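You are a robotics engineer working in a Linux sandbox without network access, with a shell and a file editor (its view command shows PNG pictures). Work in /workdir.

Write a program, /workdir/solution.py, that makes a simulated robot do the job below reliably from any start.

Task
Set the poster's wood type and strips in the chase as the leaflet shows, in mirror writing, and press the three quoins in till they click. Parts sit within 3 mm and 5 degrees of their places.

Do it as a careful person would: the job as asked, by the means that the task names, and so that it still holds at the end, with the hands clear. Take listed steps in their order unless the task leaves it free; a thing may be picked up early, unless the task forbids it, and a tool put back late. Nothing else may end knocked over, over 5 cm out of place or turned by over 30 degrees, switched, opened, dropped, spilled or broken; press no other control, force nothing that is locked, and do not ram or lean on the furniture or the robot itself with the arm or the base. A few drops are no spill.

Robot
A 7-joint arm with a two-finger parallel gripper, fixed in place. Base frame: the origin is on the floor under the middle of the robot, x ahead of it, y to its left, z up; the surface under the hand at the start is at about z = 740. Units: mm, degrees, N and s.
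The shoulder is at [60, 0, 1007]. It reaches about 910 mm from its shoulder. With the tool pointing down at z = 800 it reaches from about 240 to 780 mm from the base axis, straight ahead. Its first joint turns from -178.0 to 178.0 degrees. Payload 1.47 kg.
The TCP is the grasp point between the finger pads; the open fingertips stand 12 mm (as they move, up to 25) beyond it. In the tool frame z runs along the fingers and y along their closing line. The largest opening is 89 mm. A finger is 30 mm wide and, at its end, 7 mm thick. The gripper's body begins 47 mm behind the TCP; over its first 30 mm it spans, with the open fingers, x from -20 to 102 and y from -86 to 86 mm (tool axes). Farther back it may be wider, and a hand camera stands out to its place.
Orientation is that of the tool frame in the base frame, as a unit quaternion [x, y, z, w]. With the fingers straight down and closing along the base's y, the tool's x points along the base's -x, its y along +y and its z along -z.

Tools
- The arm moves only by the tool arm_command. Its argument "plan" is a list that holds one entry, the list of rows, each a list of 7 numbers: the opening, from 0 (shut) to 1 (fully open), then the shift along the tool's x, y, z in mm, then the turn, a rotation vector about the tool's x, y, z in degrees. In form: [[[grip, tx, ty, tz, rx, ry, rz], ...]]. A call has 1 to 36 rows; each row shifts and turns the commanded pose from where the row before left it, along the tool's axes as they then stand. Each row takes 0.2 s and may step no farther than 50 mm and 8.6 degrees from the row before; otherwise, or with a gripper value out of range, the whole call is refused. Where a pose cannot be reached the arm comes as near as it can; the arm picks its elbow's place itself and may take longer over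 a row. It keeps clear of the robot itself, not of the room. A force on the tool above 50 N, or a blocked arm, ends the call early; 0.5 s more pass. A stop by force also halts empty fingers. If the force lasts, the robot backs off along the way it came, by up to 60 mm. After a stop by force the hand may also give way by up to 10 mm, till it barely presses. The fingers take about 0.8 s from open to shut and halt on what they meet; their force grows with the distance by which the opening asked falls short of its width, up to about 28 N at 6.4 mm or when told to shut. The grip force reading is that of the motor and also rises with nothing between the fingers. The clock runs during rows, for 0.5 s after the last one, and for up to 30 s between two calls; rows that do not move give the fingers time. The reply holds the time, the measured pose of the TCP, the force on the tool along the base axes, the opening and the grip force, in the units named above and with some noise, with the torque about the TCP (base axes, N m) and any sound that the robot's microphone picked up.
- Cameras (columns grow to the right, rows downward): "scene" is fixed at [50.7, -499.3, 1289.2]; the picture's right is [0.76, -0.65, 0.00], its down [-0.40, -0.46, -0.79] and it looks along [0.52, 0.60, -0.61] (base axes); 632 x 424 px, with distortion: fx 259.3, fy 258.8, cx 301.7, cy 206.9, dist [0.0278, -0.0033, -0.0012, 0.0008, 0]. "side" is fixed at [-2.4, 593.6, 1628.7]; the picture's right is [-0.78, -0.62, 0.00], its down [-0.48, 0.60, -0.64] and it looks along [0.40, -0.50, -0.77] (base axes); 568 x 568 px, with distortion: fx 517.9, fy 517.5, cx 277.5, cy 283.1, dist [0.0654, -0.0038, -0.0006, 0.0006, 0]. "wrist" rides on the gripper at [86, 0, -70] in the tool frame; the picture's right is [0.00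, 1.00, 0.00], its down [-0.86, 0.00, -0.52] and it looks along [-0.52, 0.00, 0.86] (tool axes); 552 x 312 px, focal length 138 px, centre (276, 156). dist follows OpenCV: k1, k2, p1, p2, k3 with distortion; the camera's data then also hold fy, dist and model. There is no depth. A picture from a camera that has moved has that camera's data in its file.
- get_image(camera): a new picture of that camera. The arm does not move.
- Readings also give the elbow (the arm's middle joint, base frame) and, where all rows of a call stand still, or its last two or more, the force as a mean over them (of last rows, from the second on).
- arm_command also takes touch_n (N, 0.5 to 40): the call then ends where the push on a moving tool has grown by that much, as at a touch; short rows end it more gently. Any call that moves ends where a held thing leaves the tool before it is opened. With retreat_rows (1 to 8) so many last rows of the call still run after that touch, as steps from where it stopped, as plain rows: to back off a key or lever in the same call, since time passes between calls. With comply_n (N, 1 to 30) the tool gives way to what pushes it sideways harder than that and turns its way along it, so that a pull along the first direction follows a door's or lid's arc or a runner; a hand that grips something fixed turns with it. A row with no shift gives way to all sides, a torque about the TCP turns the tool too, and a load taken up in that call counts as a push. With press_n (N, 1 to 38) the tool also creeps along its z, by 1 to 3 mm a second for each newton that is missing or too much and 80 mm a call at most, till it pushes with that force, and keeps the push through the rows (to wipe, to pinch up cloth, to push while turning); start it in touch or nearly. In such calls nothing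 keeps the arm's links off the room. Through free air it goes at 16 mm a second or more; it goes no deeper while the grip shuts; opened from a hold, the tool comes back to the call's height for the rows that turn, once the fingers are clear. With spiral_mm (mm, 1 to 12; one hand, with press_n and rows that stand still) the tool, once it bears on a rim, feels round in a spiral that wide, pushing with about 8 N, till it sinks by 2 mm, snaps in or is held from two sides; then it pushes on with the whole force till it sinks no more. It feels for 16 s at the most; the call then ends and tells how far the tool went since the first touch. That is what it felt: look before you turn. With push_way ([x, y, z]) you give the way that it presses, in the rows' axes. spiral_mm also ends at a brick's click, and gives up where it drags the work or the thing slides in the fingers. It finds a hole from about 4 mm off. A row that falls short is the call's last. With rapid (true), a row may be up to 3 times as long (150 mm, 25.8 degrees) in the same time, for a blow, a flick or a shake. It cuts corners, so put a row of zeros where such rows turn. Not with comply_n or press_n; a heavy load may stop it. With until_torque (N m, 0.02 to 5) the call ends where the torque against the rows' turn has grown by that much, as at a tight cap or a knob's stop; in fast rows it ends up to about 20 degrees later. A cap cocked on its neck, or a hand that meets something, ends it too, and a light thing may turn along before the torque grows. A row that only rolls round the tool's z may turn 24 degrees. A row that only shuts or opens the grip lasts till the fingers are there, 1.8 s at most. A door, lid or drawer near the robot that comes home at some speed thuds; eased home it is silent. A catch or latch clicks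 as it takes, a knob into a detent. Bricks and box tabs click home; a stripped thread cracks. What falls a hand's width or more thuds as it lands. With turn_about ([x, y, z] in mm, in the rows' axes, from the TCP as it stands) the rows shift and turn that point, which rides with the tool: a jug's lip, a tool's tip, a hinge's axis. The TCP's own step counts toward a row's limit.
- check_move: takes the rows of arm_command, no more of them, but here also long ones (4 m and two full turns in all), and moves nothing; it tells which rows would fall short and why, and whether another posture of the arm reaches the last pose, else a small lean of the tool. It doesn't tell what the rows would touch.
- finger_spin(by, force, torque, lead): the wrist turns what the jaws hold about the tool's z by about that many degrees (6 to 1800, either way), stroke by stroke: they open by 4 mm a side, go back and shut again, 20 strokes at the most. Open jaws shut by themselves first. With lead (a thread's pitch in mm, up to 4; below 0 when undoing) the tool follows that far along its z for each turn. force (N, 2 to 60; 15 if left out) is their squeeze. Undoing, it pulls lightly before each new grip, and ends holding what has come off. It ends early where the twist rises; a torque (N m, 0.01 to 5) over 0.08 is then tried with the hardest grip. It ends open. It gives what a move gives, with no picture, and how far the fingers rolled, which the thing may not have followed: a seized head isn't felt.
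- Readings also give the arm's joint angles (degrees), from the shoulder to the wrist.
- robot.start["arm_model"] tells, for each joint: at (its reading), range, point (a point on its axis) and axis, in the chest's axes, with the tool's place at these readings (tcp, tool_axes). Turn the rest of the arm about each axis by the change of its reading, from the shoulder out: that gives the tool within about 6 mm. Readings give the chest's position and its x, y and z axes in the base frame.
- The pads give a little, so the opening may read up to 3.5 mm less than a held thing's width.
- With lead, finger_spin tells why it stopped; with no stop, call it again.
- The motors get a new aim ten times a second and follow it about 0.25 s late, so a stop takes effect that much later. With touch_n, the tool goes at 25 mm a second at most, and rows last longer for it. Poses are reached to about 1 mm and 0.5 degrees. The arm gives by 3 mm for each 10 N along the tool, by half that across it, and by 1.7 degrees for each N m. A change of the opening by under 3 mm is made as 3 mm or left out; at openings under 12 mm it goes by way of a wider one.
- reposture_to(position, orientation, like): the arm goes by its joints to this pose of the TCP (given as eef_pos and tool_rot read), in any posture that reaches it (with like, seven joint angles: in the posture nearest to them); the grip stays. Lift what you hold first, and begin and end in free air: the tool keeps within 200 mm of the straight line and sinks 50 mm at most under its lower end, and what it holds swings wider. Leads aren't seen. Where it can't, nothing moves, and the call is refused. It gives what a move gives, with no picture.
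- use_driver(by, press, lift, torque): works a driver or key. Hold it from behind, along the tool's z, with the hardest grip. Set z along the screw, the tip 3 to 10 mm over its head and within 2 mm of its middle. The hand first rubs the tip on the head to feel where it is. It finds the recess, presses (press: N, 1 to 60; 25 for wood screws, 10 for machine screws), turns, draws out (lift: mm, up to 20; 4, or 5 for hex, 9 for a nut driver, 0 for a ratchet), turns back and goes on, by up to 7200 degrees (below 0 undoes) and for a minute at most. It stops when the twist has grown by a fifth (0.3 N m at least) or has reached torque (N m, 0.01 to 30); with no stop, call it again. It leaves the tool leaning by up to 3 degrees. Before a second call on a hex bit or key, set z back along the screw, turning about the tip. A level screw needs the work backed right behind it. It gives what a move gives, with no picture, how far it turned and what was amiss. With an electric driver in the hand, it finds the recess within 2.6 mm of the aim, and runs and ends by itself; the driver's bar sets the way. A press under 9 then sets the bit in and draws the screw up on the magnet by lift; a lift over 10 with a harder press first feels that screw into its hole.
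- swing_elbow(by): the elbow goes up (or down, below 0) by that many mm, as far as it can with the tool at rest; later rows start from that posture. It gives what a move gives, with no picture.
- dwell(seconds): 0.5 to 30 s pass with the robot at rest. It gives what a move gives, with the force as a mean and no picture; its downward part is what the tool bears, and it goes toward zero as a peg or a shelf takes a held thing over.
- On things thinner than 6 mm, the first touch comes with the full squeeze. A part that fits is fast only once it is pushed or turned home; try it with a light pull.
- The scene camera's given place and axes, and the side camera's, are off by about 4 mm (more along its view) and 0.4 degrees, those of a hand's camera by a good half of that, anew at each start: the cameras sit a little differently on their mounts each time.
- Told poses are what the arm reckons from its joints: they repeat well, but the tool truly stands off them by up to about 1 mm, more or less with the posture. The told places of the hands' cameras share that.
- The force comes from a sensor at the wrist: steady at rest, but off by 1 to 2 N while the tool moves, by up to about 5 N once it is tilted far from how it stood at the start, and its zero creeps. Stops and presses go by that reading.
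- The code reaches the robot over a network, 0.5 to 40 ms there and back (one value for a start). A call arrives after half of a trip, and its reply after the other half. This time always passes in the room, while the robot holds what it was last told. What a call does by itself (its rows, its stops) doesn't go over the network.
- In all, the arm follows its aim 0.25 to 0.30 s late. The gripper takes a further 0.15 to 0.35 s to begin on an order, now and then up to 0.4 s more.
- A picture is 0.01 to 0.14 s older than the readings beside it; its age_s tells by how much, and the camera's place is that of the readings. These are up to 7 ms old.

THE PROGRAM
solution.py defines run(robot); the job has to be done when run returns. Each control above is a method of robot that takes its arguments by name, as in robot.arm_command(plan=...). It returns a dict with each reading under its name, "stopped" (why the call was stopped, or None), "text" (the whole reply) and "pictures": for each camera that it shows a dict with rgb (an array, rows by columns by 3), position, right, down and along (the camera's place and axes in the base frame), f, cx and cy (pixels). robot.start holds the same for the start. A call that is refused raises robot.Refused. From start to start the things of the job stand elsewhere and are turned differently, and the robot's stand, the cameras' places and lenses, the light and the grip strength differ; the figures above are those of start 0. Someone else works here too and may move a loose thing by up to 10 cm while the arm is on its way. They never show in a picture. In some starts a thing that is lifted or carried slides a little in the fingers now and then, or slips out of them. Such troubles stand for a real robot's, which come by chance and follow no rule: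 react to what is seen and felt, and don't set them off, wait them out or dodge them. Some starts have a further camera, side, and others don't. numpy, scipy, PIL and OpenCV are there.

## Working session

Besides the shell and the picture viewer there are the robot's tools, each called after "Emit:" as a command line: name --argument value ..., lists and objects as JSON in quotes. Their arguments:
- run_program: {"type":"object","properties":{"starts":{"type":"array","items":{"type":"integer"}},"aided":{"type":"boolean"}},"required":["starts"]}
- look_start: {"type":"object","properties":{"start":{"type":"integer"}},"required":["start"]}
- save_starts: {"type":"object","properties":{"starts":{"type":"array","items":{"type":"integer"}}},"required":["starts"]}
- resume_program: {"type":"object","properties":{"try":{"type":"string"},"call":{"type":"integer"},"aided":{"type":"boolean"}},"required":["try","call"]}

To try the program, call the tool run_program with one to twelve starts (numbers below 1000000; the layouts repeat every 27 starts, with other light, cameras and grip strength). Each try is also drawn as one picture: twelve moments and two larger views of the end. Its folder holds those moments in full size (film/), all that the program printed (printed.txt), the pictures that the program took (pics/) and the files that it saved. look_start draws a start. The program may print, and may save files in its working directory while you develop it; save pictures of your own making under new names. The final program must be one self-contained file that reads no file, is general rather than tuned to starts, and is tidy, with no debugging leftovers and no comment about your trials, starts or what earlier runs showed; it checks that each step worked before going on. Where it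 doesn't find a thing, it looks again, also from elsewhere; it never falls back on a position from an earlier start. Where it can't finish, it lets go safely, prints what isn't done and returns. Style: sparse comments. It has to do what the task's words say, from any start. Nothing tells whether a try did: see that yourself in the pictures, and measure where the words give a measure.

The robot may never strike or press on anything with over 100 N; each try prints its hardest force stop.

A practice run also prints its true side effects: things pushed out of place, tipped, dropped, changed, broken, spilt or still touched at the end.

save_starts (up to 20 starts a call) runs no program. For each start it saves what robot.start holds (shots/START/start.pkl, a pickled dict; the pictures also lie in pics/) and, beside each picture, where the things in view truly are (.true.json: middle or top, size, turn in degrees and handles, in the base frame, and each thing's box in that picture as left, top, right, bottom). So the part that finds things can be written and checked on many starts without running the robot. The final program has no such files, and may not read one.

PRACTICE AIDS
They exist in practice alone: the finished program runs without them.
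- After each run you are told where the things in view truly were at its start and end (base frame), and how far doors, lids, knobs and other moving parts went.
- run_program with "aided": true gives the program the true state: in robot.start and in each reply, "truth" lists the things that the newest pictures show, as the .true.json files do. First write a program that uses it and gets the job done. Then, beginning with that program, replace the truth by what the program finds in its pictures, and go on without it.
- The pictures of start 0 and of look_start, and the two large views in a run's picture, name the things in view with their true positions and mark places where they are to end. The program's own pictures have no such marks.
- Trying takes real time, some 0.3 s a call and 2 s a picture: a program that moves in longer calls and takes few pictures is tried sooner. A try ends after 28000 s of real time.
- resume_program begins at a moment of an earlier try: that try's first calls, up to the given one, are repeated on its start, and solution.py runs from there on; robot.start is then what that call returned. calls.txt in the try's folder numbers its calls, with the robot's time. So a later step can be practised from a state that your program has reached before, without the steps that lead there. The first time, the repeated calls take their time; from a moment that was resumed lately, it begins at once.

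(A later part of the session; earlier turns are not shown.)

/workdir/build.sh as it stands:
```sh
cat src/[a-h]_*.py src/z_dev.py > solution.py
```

View /workdir/v/a.png

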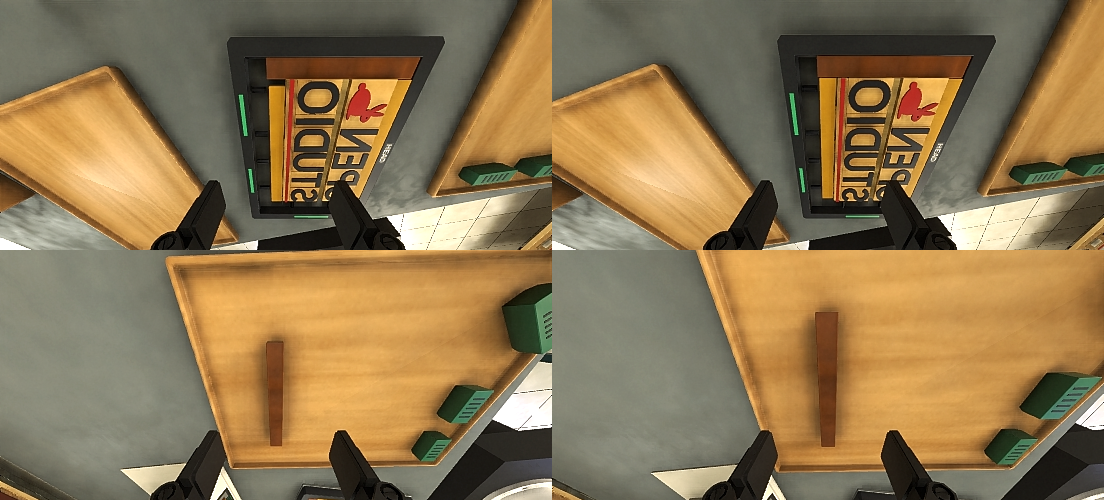

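```bash
cd /workdir && sh build.sh && wc -l solution.py src/*.py
```

```text
  1588 solution.py
   136 src/a_arm.py
   174 src/b_view.py
   174 src/c_parts.py
   121 src/d_chase.py
    83 src/e_plan.py
   313 src/f_bench.py
   528 src/g_job.py
    59 src/z_dev.py
  3176 total
```

```bash
cd /workdir && cat src/g_job.py
```

```text
class Job(Bench):
    """Sets the forme."""

    def grips(self, part, turns, lean=(0, 0), alone=False):
        """Grips that leave the part's neighbours alone, the deepest and most comfortable first."""
        others = [] if alone else [other for other in self.obstacles(part) if other.gap_to(part.body(8)).min() < 60]
        for depth, (shift, spare) in product((DEEP, MEDIUM, SHALLOW), STANCES[part.bumps:]):
            for turn in sorted(turns, key=lambda t: abs(wrap(part.place[3] + t - azimuth(part.place)))):
                grip = Grip(part.kind, turn, shift * part.kind.size[0], lean, spare, depth)
                if self.is_free(grip.pose(part.place), grip.opening) and grip.has_room(part.place, others):
                    yield grip

    def direct_grip(self, part, slot):
        """A grip with which the part can go straight to its slot, and the slot's half turn for it."""
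        for grip in self.grips(part, (0, 180)):
            poses = {flip: grip.pose(slot.at(self.chase, [0, 0, flip])) for flip in range(0, 360, part.kind.period)}
            to_end = slot.is_narrow * (part.kind.size[0] / 2 + BEYOND_LINE) * np.r_[unit(self.chase[3]), 0, 0, 0, 0]
            flips = [flip for flip, pose in poses.items()
                     if self.is_free(pose, grip.opening) and self.is_free(pose + to_end, grip.opening)]
            if flips:
                return grip, min(flips, key=lambda flip: abs(poses[flip][3] - azimuth(poses[flip])))
        return None, 0

    def any_grip(self, part, alone=False, leans=LEANS):
        """A grip that may lean, and as a last resort stand askew."""
        turns = np.arange(0, 360, 180 if part.kind.size[0] > 60 else 90)
        for skew, lean in product((0, 15, -15, 30, -30) if part.kind.is_type else (0,), leans):
            if any(in_reach(Grip(part.kind, turn, shift * part.kind.size[0], lean).pose(part.place))
                   for turn in turns + skew for shift in (-0.2, 0.2)):
                for grip in self.grips(part, turns + skew, lean, alone):
                    return grip
        return None

    def resting_places(self, part, grip):
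        """Flat, empty spots among the parts from which the part can go straight to its slot."""
        cell = 3.0
        slot = next(slot for slot in self.slots[self.done:] if slot.kind is part.kind)
        points = grid([*self.chase[:2], self.table + 4, 0], 480, 480, cell)
        rough = []
        for view in self.views:
            colours, valid = view.ortho(points)
            light = cv2.blur(np.log(colours + 20), (2, 2))
            rough.append(np.where(valid, cv2.morphologyEx(light, cv2.MORPH_GRADIENT, np.ones((3, 3))).max(2), 9))
        spots = points[::4, ::4].reshape(-1, 3)
        allowed = self.area.find_simplex(spots[:, :2]) >= 0
        allowed &= np.linalg.norm(spots[:, :2] - SHOULDER[:2], axis=1) < 690
        size, options = part.kind.size[:2] + 30, []
        for yaw in range(0, 180, 15):
            footprint = np.uint8(paint(turned([rectangle(*size)], yaw), size.max() * 0.7, size.max() * 0.7, cell) > 0.5)
            scores = np.min([cv2.dilate(np.float32(r), footprint) for r in rough], 0)[::4, ::4].ravel()
            options += [(score, *spot, yaw + flip) for score, spot in zip(scores[allowed], spots[allowed])
                        for flip in (0, 180) if score < 0.16 + 0.05 * self.crowding]
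        others = self.obstacles(part) + self.bad_spots
        margin = np.r_[6 * unit(self.leaflet[3]), -4, 0]
        for score, *place in sorted(options):
            there = Part(part.kind, place)
            if ((slot is self.slots[self.done] or not self.in_chase(there.place)) and self.is_free(grip.pose(there.place))
                    and all(other.gap_to(there.body()).min() > max(23 - 4 * self.crowding, 10) for other in others)
                    and grip.has_room(there.place, others) and self.direct_grip(Part(part.kind, place + margin), slot)[0]):
                log("  rest", there.place, round(score, 2))
                others.append(there)
                yield there.place

    def pick(self, part, grip):
        arm, pose = self.arm, grip.pose(part.place)
        arm.opening = grip.opening
        above = raised(pose, pose[2] + max(self.table + 32 - grip.lowest(pose), 12))
        self.travel(above)
        stopped = not arm.move(pose, step=4, touch_n=4)
        if arm.pose[2] < pose[2] + max(grip.depth - grip.least_depth - 1.5, 1.5):
            if stopped:
                log("  RIM", arm.pose[2] - pose[2])
                arm.move(raised(arm.pose, arm.pose[2] + 1))
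            arm.set_opening(0, 1)
            log("  grip", grip.turn, grip.shift, grip.lean, grip.spare, grip.depth, "w", arm.width, arm.measured() - pose)
            if grip.holds(arm.width):
                grip.shift += (arm.measured() - pose)[:2] @ unit(pose[3])
                grip.depth -= arm.pose[2] - pose[2]
                corners = attitude(pose).inv().apply(part.corners() - arm.pose[:3])
                self.held = SimpleNamespace(part=part, grip=grip, corners=corners)
                self.move(raised(arm.pose, pose[2] + 36), step=12)
                return
            log("  MISSED")
            arm.set_opening(max(arm.width + 4, grip.opening))
        else:  # dev
            log("  TOUCHED", grip.turn, grip.shift, grip.lean, grip.spare, grip.depth, arm.pose - pose)
        part.bumps += 1
        arm.move(above)
        raise Lost(part)

    def let_go(self, spare):
        self.held = None
        self.arm.set_opening(self.arm.width + spare, 1)
        self.arm.move(raised(self.arm.pose, self.arm.pose[2] + 22), step=12)

    def empty_hand(self):
        """Set down on the spot whatever is still between the fingers, and lift the hand clear."""
        arm = self.arm
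        if self.held and arm.width > 3:
            arm.move(raised(arm.pose, self.table + finger_length(arm.width) + 6), step=3, touch_n=3)
            self.let_go(8)
        self.held = None
        arm.move(raised(arm.pose, max(arm.pose[2], self.table + TRAVEL)), step=12)

    def put_down(self, places):
        """Set the held part down at the first of the places where nothing is in the way."""
        part, grip = self.held.part, self.held.grip
        for place in places:
            pose = grip.pose(place)
            pose[5] /= 2
            self.travel(raised(pose, pose[2] + 28))
            if self.move(raised(pose, pose[2] + 6), step=4, touch_n=3):
                self.move(raised(pose, pose[2] - 8), step=1.2, touch_n=2.5)
            log("  down", self.arm.pose - pose)
            if self.arm.pose[2] < pose[2] + 5:
                break
            self.bad_spots.append(Part(part.kind, place))
        part.place, part.bumps, part.put_aside = place.copy(), 0, True
        self.let_go(10)

    def relocate(self, part, grip):
        """Move a part to where it is easy to take; with no such spot, look at the table again."""
        if part.put_aside:
            self.bad_spots.append(Part(part.kind, part.place))
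        places = self.resting_places(part, grip)
        first = next(places, None)
        if first is None:
            self.crowding += 1
            return self.survey()
        self.pick(part, grip)
        self.put_down(chain([first], islice(places, 2), [part.place]))

    def hook_pose(self, part):
        """A pose with the fingertips on the floor behind a strip's long side, or None."""
        heading = azimuth(part.place) + wrap(part.place[3] + 90 - azimuth(part.place), 180)
        for pitch in (35, 45, 55) if part.kind.size[0] > 100 else ():
            behind = part.kind.size[1] / 2 + (part.kind.top - 3) * np.tan(np.radians(pitch)) + 5
            pose = make_pose(part.place[:3] + [*(behind * unit(heading)), 3], heading, pitch)
            pose[:3] -= attitude(pose).apply([-15, 0, finger_length(40)])
            if self.is_free(pose, 40):
                return pose
        return None

    def draw_nearer(self, part):
        """Pull in a strip that lies crosswise and too far out to be gripped."""
        arm, pose = self.arm, self.hook_pose(part)
        way, begin = np.r_[-unit(pose[3]), 0, 0, 0, 0], part.place.copy()
        for pull in range(20, 121, 10):
            part.place = begin + pull * way[:4]
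            if self.any_grip(part, alone=True):
                break
        arm.opening = 40
        self.travel(raised(pose, pose[2] + 30))
        if arm.move(pose, step=3, touch_n=3) or arm.pose[2] < pose[2] + 5:
            arm.move(raised(arm.pose, max(arm.pose[2], pose[2]) + 1) + (pull + 20) * way, step=4, touch_n=4)
        log("  DRAWN", pull, arm.pose - pose)
        part.place = begin + max((arm.pose - pose) @ way - 5, 0) * way[:4]
        arm.move(arm.pose - 4 * way, raised(arm.pose - 4 * way, pose[2] + 30), step=10)

    def drag_ways(self, part):
        """Level shifts that neither tip the part nor run it into anything, the most promising first."""
        kind, others, options = part.kind, self.obstacles(part), []

        def clearance(place):
            body = Part(kind, place).body()
            return min(leaflet_gap(self.leaflet, body), *(other.gap_to(body).min() for other in others))

        for length, angle in product((30, 50, 70), range(0, 360, 30)):
            way = np.r_[length * unit(part.place[3] + angle), 0, 0]
            there = Part(kind, part.place + way)
            if ((kind, angle) not in self.drags and np.all(np.abs(unit(angle)) * (1.4 * kind.top - 8) < kind.size[:2])
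                    and all(clearance(part.place + t * way) > min(clearance(part.place) - 1, 8) for t in (0.3, 0.6, 1))):
                ring = there.ring()
                bare = greyness(self.close, ring[part.gap_to(ring) > 12]) > 0.85
                easy = bare and self.any_grip(there, leans=[lean for lean in LEANS if lean[1] == 0]) is not None
                options.append((not easy, not bare, length, angle, way))
        return [option[3:] for option in sorted(options)]

    def drag_pose(self, part, way):
        """A pose with the shut fingertips' lowest corner on the part's top, free all along a way, or None."""
        top = part.place[:3] + [*(-4 * unit(bearing(way))), part.kind.top]
        for (pitch, roll), turn in product(TILTS, sorted(range(-150, 151, 30), key=abs)):
            pose = make_pose(top, azimuth(top) + turn, pitch, roll)
            tips = attitude(pose).apply(np.c_[rectangle(30, 14), np.full(4, finger_length(0))])
            pose[:3] -= tips[tips[:, 2] < tips[:, 2].min() + 1].mean(0)
            if all(self.is_free(pose + [*(t * way), 0, 0], 0) for t in (0, 0.5, 1)):
                return pose
        return None

    def drag(self, part):
        """Slide a part that cannot be gripped where it lies, with the fingertips on its top."""
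        arm = self.arm
        for angle, way in self.drag_ways(part):
            pose = self.drag_pose(part, way)
            if pose is not None:
                self.drags.add((part.kind, angle))
                arm.opening = 0
                self.travel(raised(pose, pose[2] + 12))
                if not arm.move(raised(pose, pose[2] - 5), step=1.2, touch_n=2.5):
                    pressing = raised(arm.pose, arm.pose[2] - 2)
                    log("  DRAG", way, pose, arm.pose - pose, arm.force)
                    arm.move(pressing)
                    log("  pressing", arm.force)
                    arm.move(pressing + [*way, 0, 0], step=4, touch_n=7)
                    log("  dragged", arm.pose - pressing, arm.force)
                    part.place[:2] += (arm.pose - pressing)[:2]
                arm.move(raised(arm.pose, pose[2] + 20), step=8)
                return
        raise Lost(part)

    def make_way(self, part):
        """Deal with a part that cannot go straight to its slot."""
        grip = self.any_grip(part)
        if grip:
            return self.relocate(part, grip)
        part.bumps = 0
        if not self.any_grip(part, alone=True) and self.hook_pose(part) is not None:
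            return self.draw_nearer(part)
        gaps = {other: other.gap_to(part.body()).min() for other in self.loose if other is not part}
        for other in sorted(gaps, key=gaps.get):
            if gaps[other] < 26 and self.any_grip(other):
                log("  NEIGHBOUR", other.kind.name, gaps[other])
                self.inspect(other, self.any_grip(other).pose(other.place))
                grip = self.any_grip(other)
                if grip:
                    return self.relocate(other, grip)
        return self.drag(part)

    def feel_towards(self, direction, distance, force):
        """Creep on till something resists, then ease off till the part bears no side load."""
        arm, way = self.arm, np.r_[unit(self.chase[3] + direction), 0, 0, 0, 0]
        f0, p0 = arm.force, arm.measured()  # dev
        if self.move(arm.pose + distance * way, step=0.5, touch_n=force):
            log("  NOFEEL")
            return
        touch = arm.measured()
        f1 = arm.force  # dev
        for _ in range(4):
            self.move(arm.pose - 0.6 * way)
            if (touch - arm.measured()) @ way > 0.4:
                break
        log("  feel", np.array([(touch - p0) @ way - distance + 10, (f1 - f0) @ way[:3], (arm.force - f0) @ way[:3], (touch - arm.measured()) @ way]), _ + 1)

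    def take_by_top(self, slot, pose_at):
        """Let the part down near its slot and take it anew by its top edges. How far short it stands, or None."""
        arm, grip, size = self.arm, self.held.grip, slot.kind.size
        for short in [BEYOND_LINE - 15 + END_HOLD] if slot.is_narrow else np.array([8, 16]) + max(15 - size[0] / 2, 0):
            above, low = (pose_at(short, slot.aside, tips) for tips in (OVER_FORME, slot.rest + size[2] - SHALLOW))
            self.move(above, step=8)
            self.move(low, step=3, touch_n=3)
            if arm.pose[2] < low[2] + SHALLOW:
                log("  stage", arm.pose[2] - low[2], arm.width)
                arm.set_opening(grip.width + 5, 1)
                arm.move(low, step=2, touch_n=3)
                grip.depth = SHALLOW
                if slot.is_narrow:
                    grip.shift = np.copysign(size[0] / 2 + 15 - END_HOLD, unit(low[3]) @ unit(self.chase[3]))
                    arm.move(above, step=8)
                    arm.opening = grip.width + 12
                    arm.move(pose_at(short, slot.aside, OVER_FORME), pose_at(short, slot.aside, size[2] + 6), step=25)
                    arm.move(pose_at(short, slot.aside, size[2] - SHALLOW), step=2, touch_n=3)
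                arm.set_opening(0, 1)
                return short
            log("  BUMP", arm.pose[2] - low[2])
            self.move(raised(arm.pose, above[2]), step=5)
        return None

    def slide_home(self, slot, pose_at):
        """Slide the part against its neighbours. How far short of its slot it ends, or None."""
        arm, short = self.arm, self.take_by_top(slot, pose_at)
        if short is None:
            return None
        if slot.is_narrow:
            low = slot.kind.size[2] - SHALLOW + 0.8
            self.move(pose_at(short, slot.aside, low), pose_at(short, 6, low), step=3, touch_n=4)
            self.feel_towards(slot.across, 16, 2.0)
            return short
        low = slot.kind.size[2] - SHALLOW + 9
        lift = max(CHASE_DEPTH + slot.beside + 1.2 - low, 0)
        self.move(pose_at(short, slot.aside, low), pose_at(short, 12, low), pose_at(6, 12, low), step=4, touch_n=4)
        self.feel_towards(slot.along, 16, 2.0)
        lifted = raised(arm.pose, arm.pose[2] + lift)
        self.move(lifted, lifted + [*(6 * unit(self.chase[3] + slot.across)), 0, 0, 0, 0], step=3, touch_n=4)
        self.feel_towards(slot.across, 16, 3.0 if lift else 2.0)
        return 0

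    def seat_quoin(self, slot, pose_at):
        """Lower a quoin between wall and forme, as far as the fingers can go. None if it does not go in."""
        arm, clicks = self.arm, self.arm.clicks
        entered = CHASE_DEPTH + slot.kind.size[2] - self.held.grip.depth - 2.5
        for aside in (0, 1.3, -1.3, 2.5, -2.5):
            above = pose_at(0, aside, OVER_FORME - 4)
            self.move(above, step=5)
            self.move(pose_at(0, aside, CHASE_DEPTH + 1.2), step=1.5, touch_n=5)
            log("  quoin", aside, arm.pose[2] - pose_at(0, 0, 0)[2], arm.force)
            if arm.pose[2] < pose_at(0, aside, entered)[2]:
                slot.clicked = arm.clicks > clicks
                return 0
            log("  RETRY")
            self.move(raised(arm.pose, above[2]), step=5)
        return None

    def insert(self, part, grip, slot, flip):
        """Carry a part to its slot. False if it had to be put down elsewhere."""
        def pose_at(short, aside, tips):
            offset = -short * unit(slot.along) - aside * unit(slot.across)
            return grip.pose(slot.at(self.chase, [*offset, flip], tips - slot.kind.size[2] + grip.depth))

        self.pick(part, grip)
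        self.look_at_chase(lambda: pose_at(0, 0, OVER_FORME) if slot.is_quoin else pose_at(8, slot.aside, OVER_FORME))
        log_hand(self)
        short = (self.seat_quoin if slot.is_quoin else self.slide_home)(slot, pose_at)
        if short is not None:
            part.place = slot.at(self.chase, [*(-short * unit(slot.along)), flip])
            self.let_go(7)
            return True
        self.confirm_chase(self.chase)
        self.put_down(chain(islice(self.resting_places(part, grip), 2), [part.place]))
        return False

    def offset_of(self, view, slot, guess, rest=0.0):
        """How far a part lies from its slot (right, towards the head, turn); None if it is not there."""
        expected = slot.at(self.chase, guess, rest)
        sightings = scan(view, slot.kind, expected[:2], 16, expected[2], self.lenient) if slot.kind.is_type else []
        fits = [fit([view], slot.outlines, start, (9, 5, 3, 2) if slot.is_strip else (3, 2, 2))
                for start in [expected] + [seen.place for seen in sightings]]
        place, _, share = max(fits, key=lambda result: result[2])
        least = 0.7 if slot.kind.is_type and not sightings else 0.45
        offset = slot.offset(self.chase, place)
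        log("  set", slot.kind.name, offset, round(share, 2))
        return offset if share > least and abs(offset[2]) < 25 else None

    def check_slot(self, slot, guess, rest=0.0):
        """The offset of the part in a slot, from a second view if the first does not show it."""
        for heights, shift in (((80, 95), 0), ((110, 125), 25)):
            spot = slot.place[:2] - shift * unit(slot.across)
            view = self.look_at_chase(lambda: self.handiest(
                [self.over_chase(*spot, height, slot.place[3] + turn) for height in heights for turn in (0, 180)]))
            offset = self.offset_of(view, slot, guess, rest)
            if offset is not None:
                return offset
            log("  UNSEEN")
        return None

    def hover(self, spot, height, heading):
        """Bring the shut fingertips over a spot of the chase. Returns the pose with them this high above its floor."""
        z = height - CHASE_DEPTH + finger_length(0)
        pose = self.handiest([self.over_chase(*spot, z, heading + turn) for turn in (0, 180)])
        self.arm.opening = 0
        self.travel(raised(pose, pose[2] + 18))
        return pose

    def nudge(self, slot, offset, direction):
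        """Push a part up to its neighbours, or a quoin to the middle of its place, with the shut fingertips."""
        arm, way = self.arm, unit(direction)
        part = Part(slot.kind, slot.at(np.zeros(4), offset))
        rear = ((part.corners() - part.place[:3])[:, :2] @ -way).max()
        spot, height, beyond = part.place[:2] - (rear + 10.5) * way, CHASE_DEPTH + 1.2, 0.5
        if not slot.is_quoin:
            spot -= (direction == slot.along) * max(16 - slot.kind.size[1] / 2, 0) * unit(slot.across)
            room = np.array([-LEFT, HEAD]) - 9 - 8 * np.abs(way[::-1])
            spot, height, beyond = np.clip(spot, -room, room), slot.kind.size[2] - SHALLOW, 10
        pose = self.hover(spot, height, direction + 90)
        log("  NUDGE", direction)
        if arm.move(pose, step=3, touch_n=3) or (arm.pose[2] < pose[2] + 2 and arm.move(raised(pose, arm.pose[2] + 1))):
            self.feel_towards(direction, 3 - offset[:2] @ way + beyond, 3.0)
        arm.move(raised(arm.pose, pose[2] + 20), step=8)

    def draw_out(self, slot, offset):
        """Feel whether a strip has caught on the lugs; if so, slide it to the wall, where it lies flat on them."""
        arm, aside = self.arm, max(-offset[:2] @ unit(slot.across) - 3.5, 1.5)
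        pose = self.hover(slot.place[:2] - aside * unit(slot.across), slot.kind.size[2] + 2, slot.place[3])
        caught = not arm.move(raised(pose, pose[2] + 8), pose, step=1.2, touch_n=2.5)
        log("  CAUGHT", offset, arm.pose[2] - pose[2] + 18) if caught else None
        if caught:
            pressing = raised(arm.pose, arm.pose[2] - 1)
            arm.move(pressing, pressing - (BESIDE_WALL + 5 - aside) * np.r_[unit(self.chase[3] + slot.across), 0, 0, 0, 0], step=3)
        arm.move(raised(arm.pose, pose[2] + 20), step=8)
        return caught

    def lift_off_lugs(self, part, slot):
        """Take a strip that lies on the lugs beside the wall, and set it again."""
        offset = self.check_slot(slot, np.r_[-BESIDE_WALL * unit(slot.across), 0], slot.rest)
        if offset is not None and offset[:2] @ unit(slot.across) < -12:
            part.place = slot.at(self.chase, offset, slot.rest)
            grips = [Grip(part.kind, turn) for turn in (0, 180)]
            self.insert(part, max(grips, key=lambda grip: self.is_free(grip.pose(part.place), grip.opening)), slot, 0)

    def settle(self, part, slot):
        """Check a part in its slot, and push it up to its neighbours if it stands off."""
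        offset = slot.offset(self.chase, part.place)
        for nudges_left in range(5, -1, -1):
            offset = self.check_slot(slot, offset)
            if offset is None:
                return False
            if slot.is_narrow and offset[1] > 4:
                raise Trouble(f"the {slot.kind.name} does not stand upright against the line")
            if slot.is_strip and offset[:2] @ unit(slot.across) > 6:
                return False
            part.place = slot.at(self.chase, offset)
            if slot.is_quoin:
                return np.abs(offset).max() < 4
            if slot.rest and self.draw_out(slot, offset):
                self.lift_off_lugs(part, slot)
                offset = np.zeros(3)
                continue
            # The parts that follow close small gaps, except along the side strips.
            gaps = {90: -offset[1], 180: offset[0]}
            gaps[slot.across] += abs(np.radians(offset[2])) * slot.kind.size[0] / 2 - 3.2
            gaps[slot.along] -= 2.3 if slot.along == 90 else 4.0
            direction = max(gaps, key=gaps.get)
            if gaps[direction] < (0 if nudges_left else 2):
                return abs(offset[2]) < 12
            if nudges_left:
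                self.nudge(slot, offset, direction)
                offset *= [1, 0.2, 0.3] if direction == 90 else [0.2, 1, 0.3]
        return False

    def choose(self, slot):
        """The loose part to take for a slot: one that lies in the chase, else the easiest."""
        for attempt in range(5):
            choices = [part for part in self.loose if part.kind is slot.kind]
            if choices:
                return min(choices, key=lambda part: (
                    not self.in_chase(part.place), self.direct_grip(part, slot)[0] is None, -part.score))
            if attempt == 2:
                self.lenient, self.mirages = True, []
            if attempt < 4:
                self.survey(thorough=attempt % 2 == 1)
        raise Trouble(f"the {slot.kind.name} was not found")

    def bring(self, part, slot):
        """One step towards having the part in its slot; True once it is there."""
        if slot.rest and slot.is_near(self.chase, part.place) and self.settle(part, slot):
            return True
        grip = self.direct_grip(part, slot)[0] or self.any_grip(part, alone=True)
        pose = self.hook_pose(part) if grip is None else grip.pose(part.place)
        log(slot.kind.name, part.place)
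        self.inspect(part, pose)
        if part.kind is not slot.kind:
            return False
        on_floor = slot.is_strip or part.place[2] < self.chase[2] - CHASE_DEPTH + 1
        if on_floor and slot.is_near(self.chase, part.place) and self.settle(part, slot):
            return True
        grip, flip = self.direct_grip(part, slot)
        if grip:
            return self.insert(part, grip, slot, flip) and self.settle(part, slot)
        self.make_way(part)
        return False

    def fill(self, slot):
        losses = self.crowding = 0
        for _ in range(16):
            part = self.choose(slot)
            try:
                if self.bring(part, slot):
                    self.loose = [other for other in self.loose if other is not part]
                    return
            except Lost as lost:
                log("  LOST", lost.part.kind.name)
                self.empty_hand()
                self.search(lost.part)
                losses += 1
                self.lenient |= losses >= 6
                if losses % 3 == 0:
                    self.survey(thorough=losses % 2 == 1)
        raise Trouble(f"the {slot.kind.name} could not be set")

    def press(self, slot, highest):
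        """Push on a quoin till it clicks, giving way to side loads, unless it stands too high to be seated."""
        arm, clicks = self.arm, self.arm.clicks
        pose = self.hover(slot.place[:2], slot.kind.top, slot.place[3])
        unloaded = arm.force
        arm.move(raised(pose, pose[2] - 3), step=1.5, touch_n=3)
        touch = arm.pose[2] - pose[2]  # dev
        if arm.pose[2] < pose[2] + highest:
            while arm.clicks == clicks and arm.force[2] - unloaded[2] < 40 and arm.pose[2] > pose[2] - 22:
                arm.move(arm.pose + [*(0.25 * (arm.force - unloaded)[:2]), -1.5, 0, 0, 0], step=1)
        log("  press", touch, arm.clicks > clicks, arm.force - unloaded, arm.pose - pose)
        arm.move(raised(arm.pose, pose[2] + 8), raised(pose, pose[2] + 15), step=6)
        slot.clicked = arm.clicks > clicks

    def lock_up(self):
        for highest, slot in product((3, 3, 3, 9), self.slots):
            if slot.is_quoin and not slot.clicked:
                offset = self.check_slot(slot, np.zeros(3))
                self.press(slot, highest)
                if not slot.clicked and offset is not None:
                    self.nudge(slot, offset, slot.along + 180 * (offset[:2] @ unit(slot.along) > 0))

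    def faults(self):
        """What a last look shows to be amiss with the type and the quoins."""
        view = self.confirm_chase(self.chase)
        if view is None:
            return ["the chase could not be checked"]
        offsets = {slot: self.offset_of(view, slot, np.zeros(3)) for slot in self.slots if slot.kind.is_type}
        return [f"the {slot.kind.name} is not seen in its place" for slot, offset in offsets.items()
                if offset is None or np.any(np.abs(offset - [1.3, -0.7, 0]) > (5, 5, 10))]

    def work(self):
        self.calibrate()
        self.survey()
        if sum(part.score > 0.72 for part in self.loose) < len(self.slots):
            self.survey(thorough=True)
        frame = to_world(self.chase, np.c_[rectangle(*CHASE_SIZE), np.zeros(4)])
        self.area = Delaunay([part.place[:2] for part in self.loose] + list(frame[:, :2]))
        for slot in self.slots:
            self.fill(slot)
            self.done += 1
        self.lock_up()
        return self.faults()

    def undone(self):
        left = [f"not set: {slot.kind.name}" for slot in self.slots[self.done:]]
        return left + [f"not clicked in: {slot.kind.name}" for slot in self.slots if slot.is_quoin and not slot.clicked]


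def run(robot):
    job = Job(robot)
    try:
        faults = job.work()
    except Exception as trouble:
        log("FAIL", traceback.format_exc())
        faults = [f"stopped: {trouble}"]
        job.empty_hand()
    print("; ".join(faults + job.undone()) or "The forme is set and the three quoins have clicked.")
```

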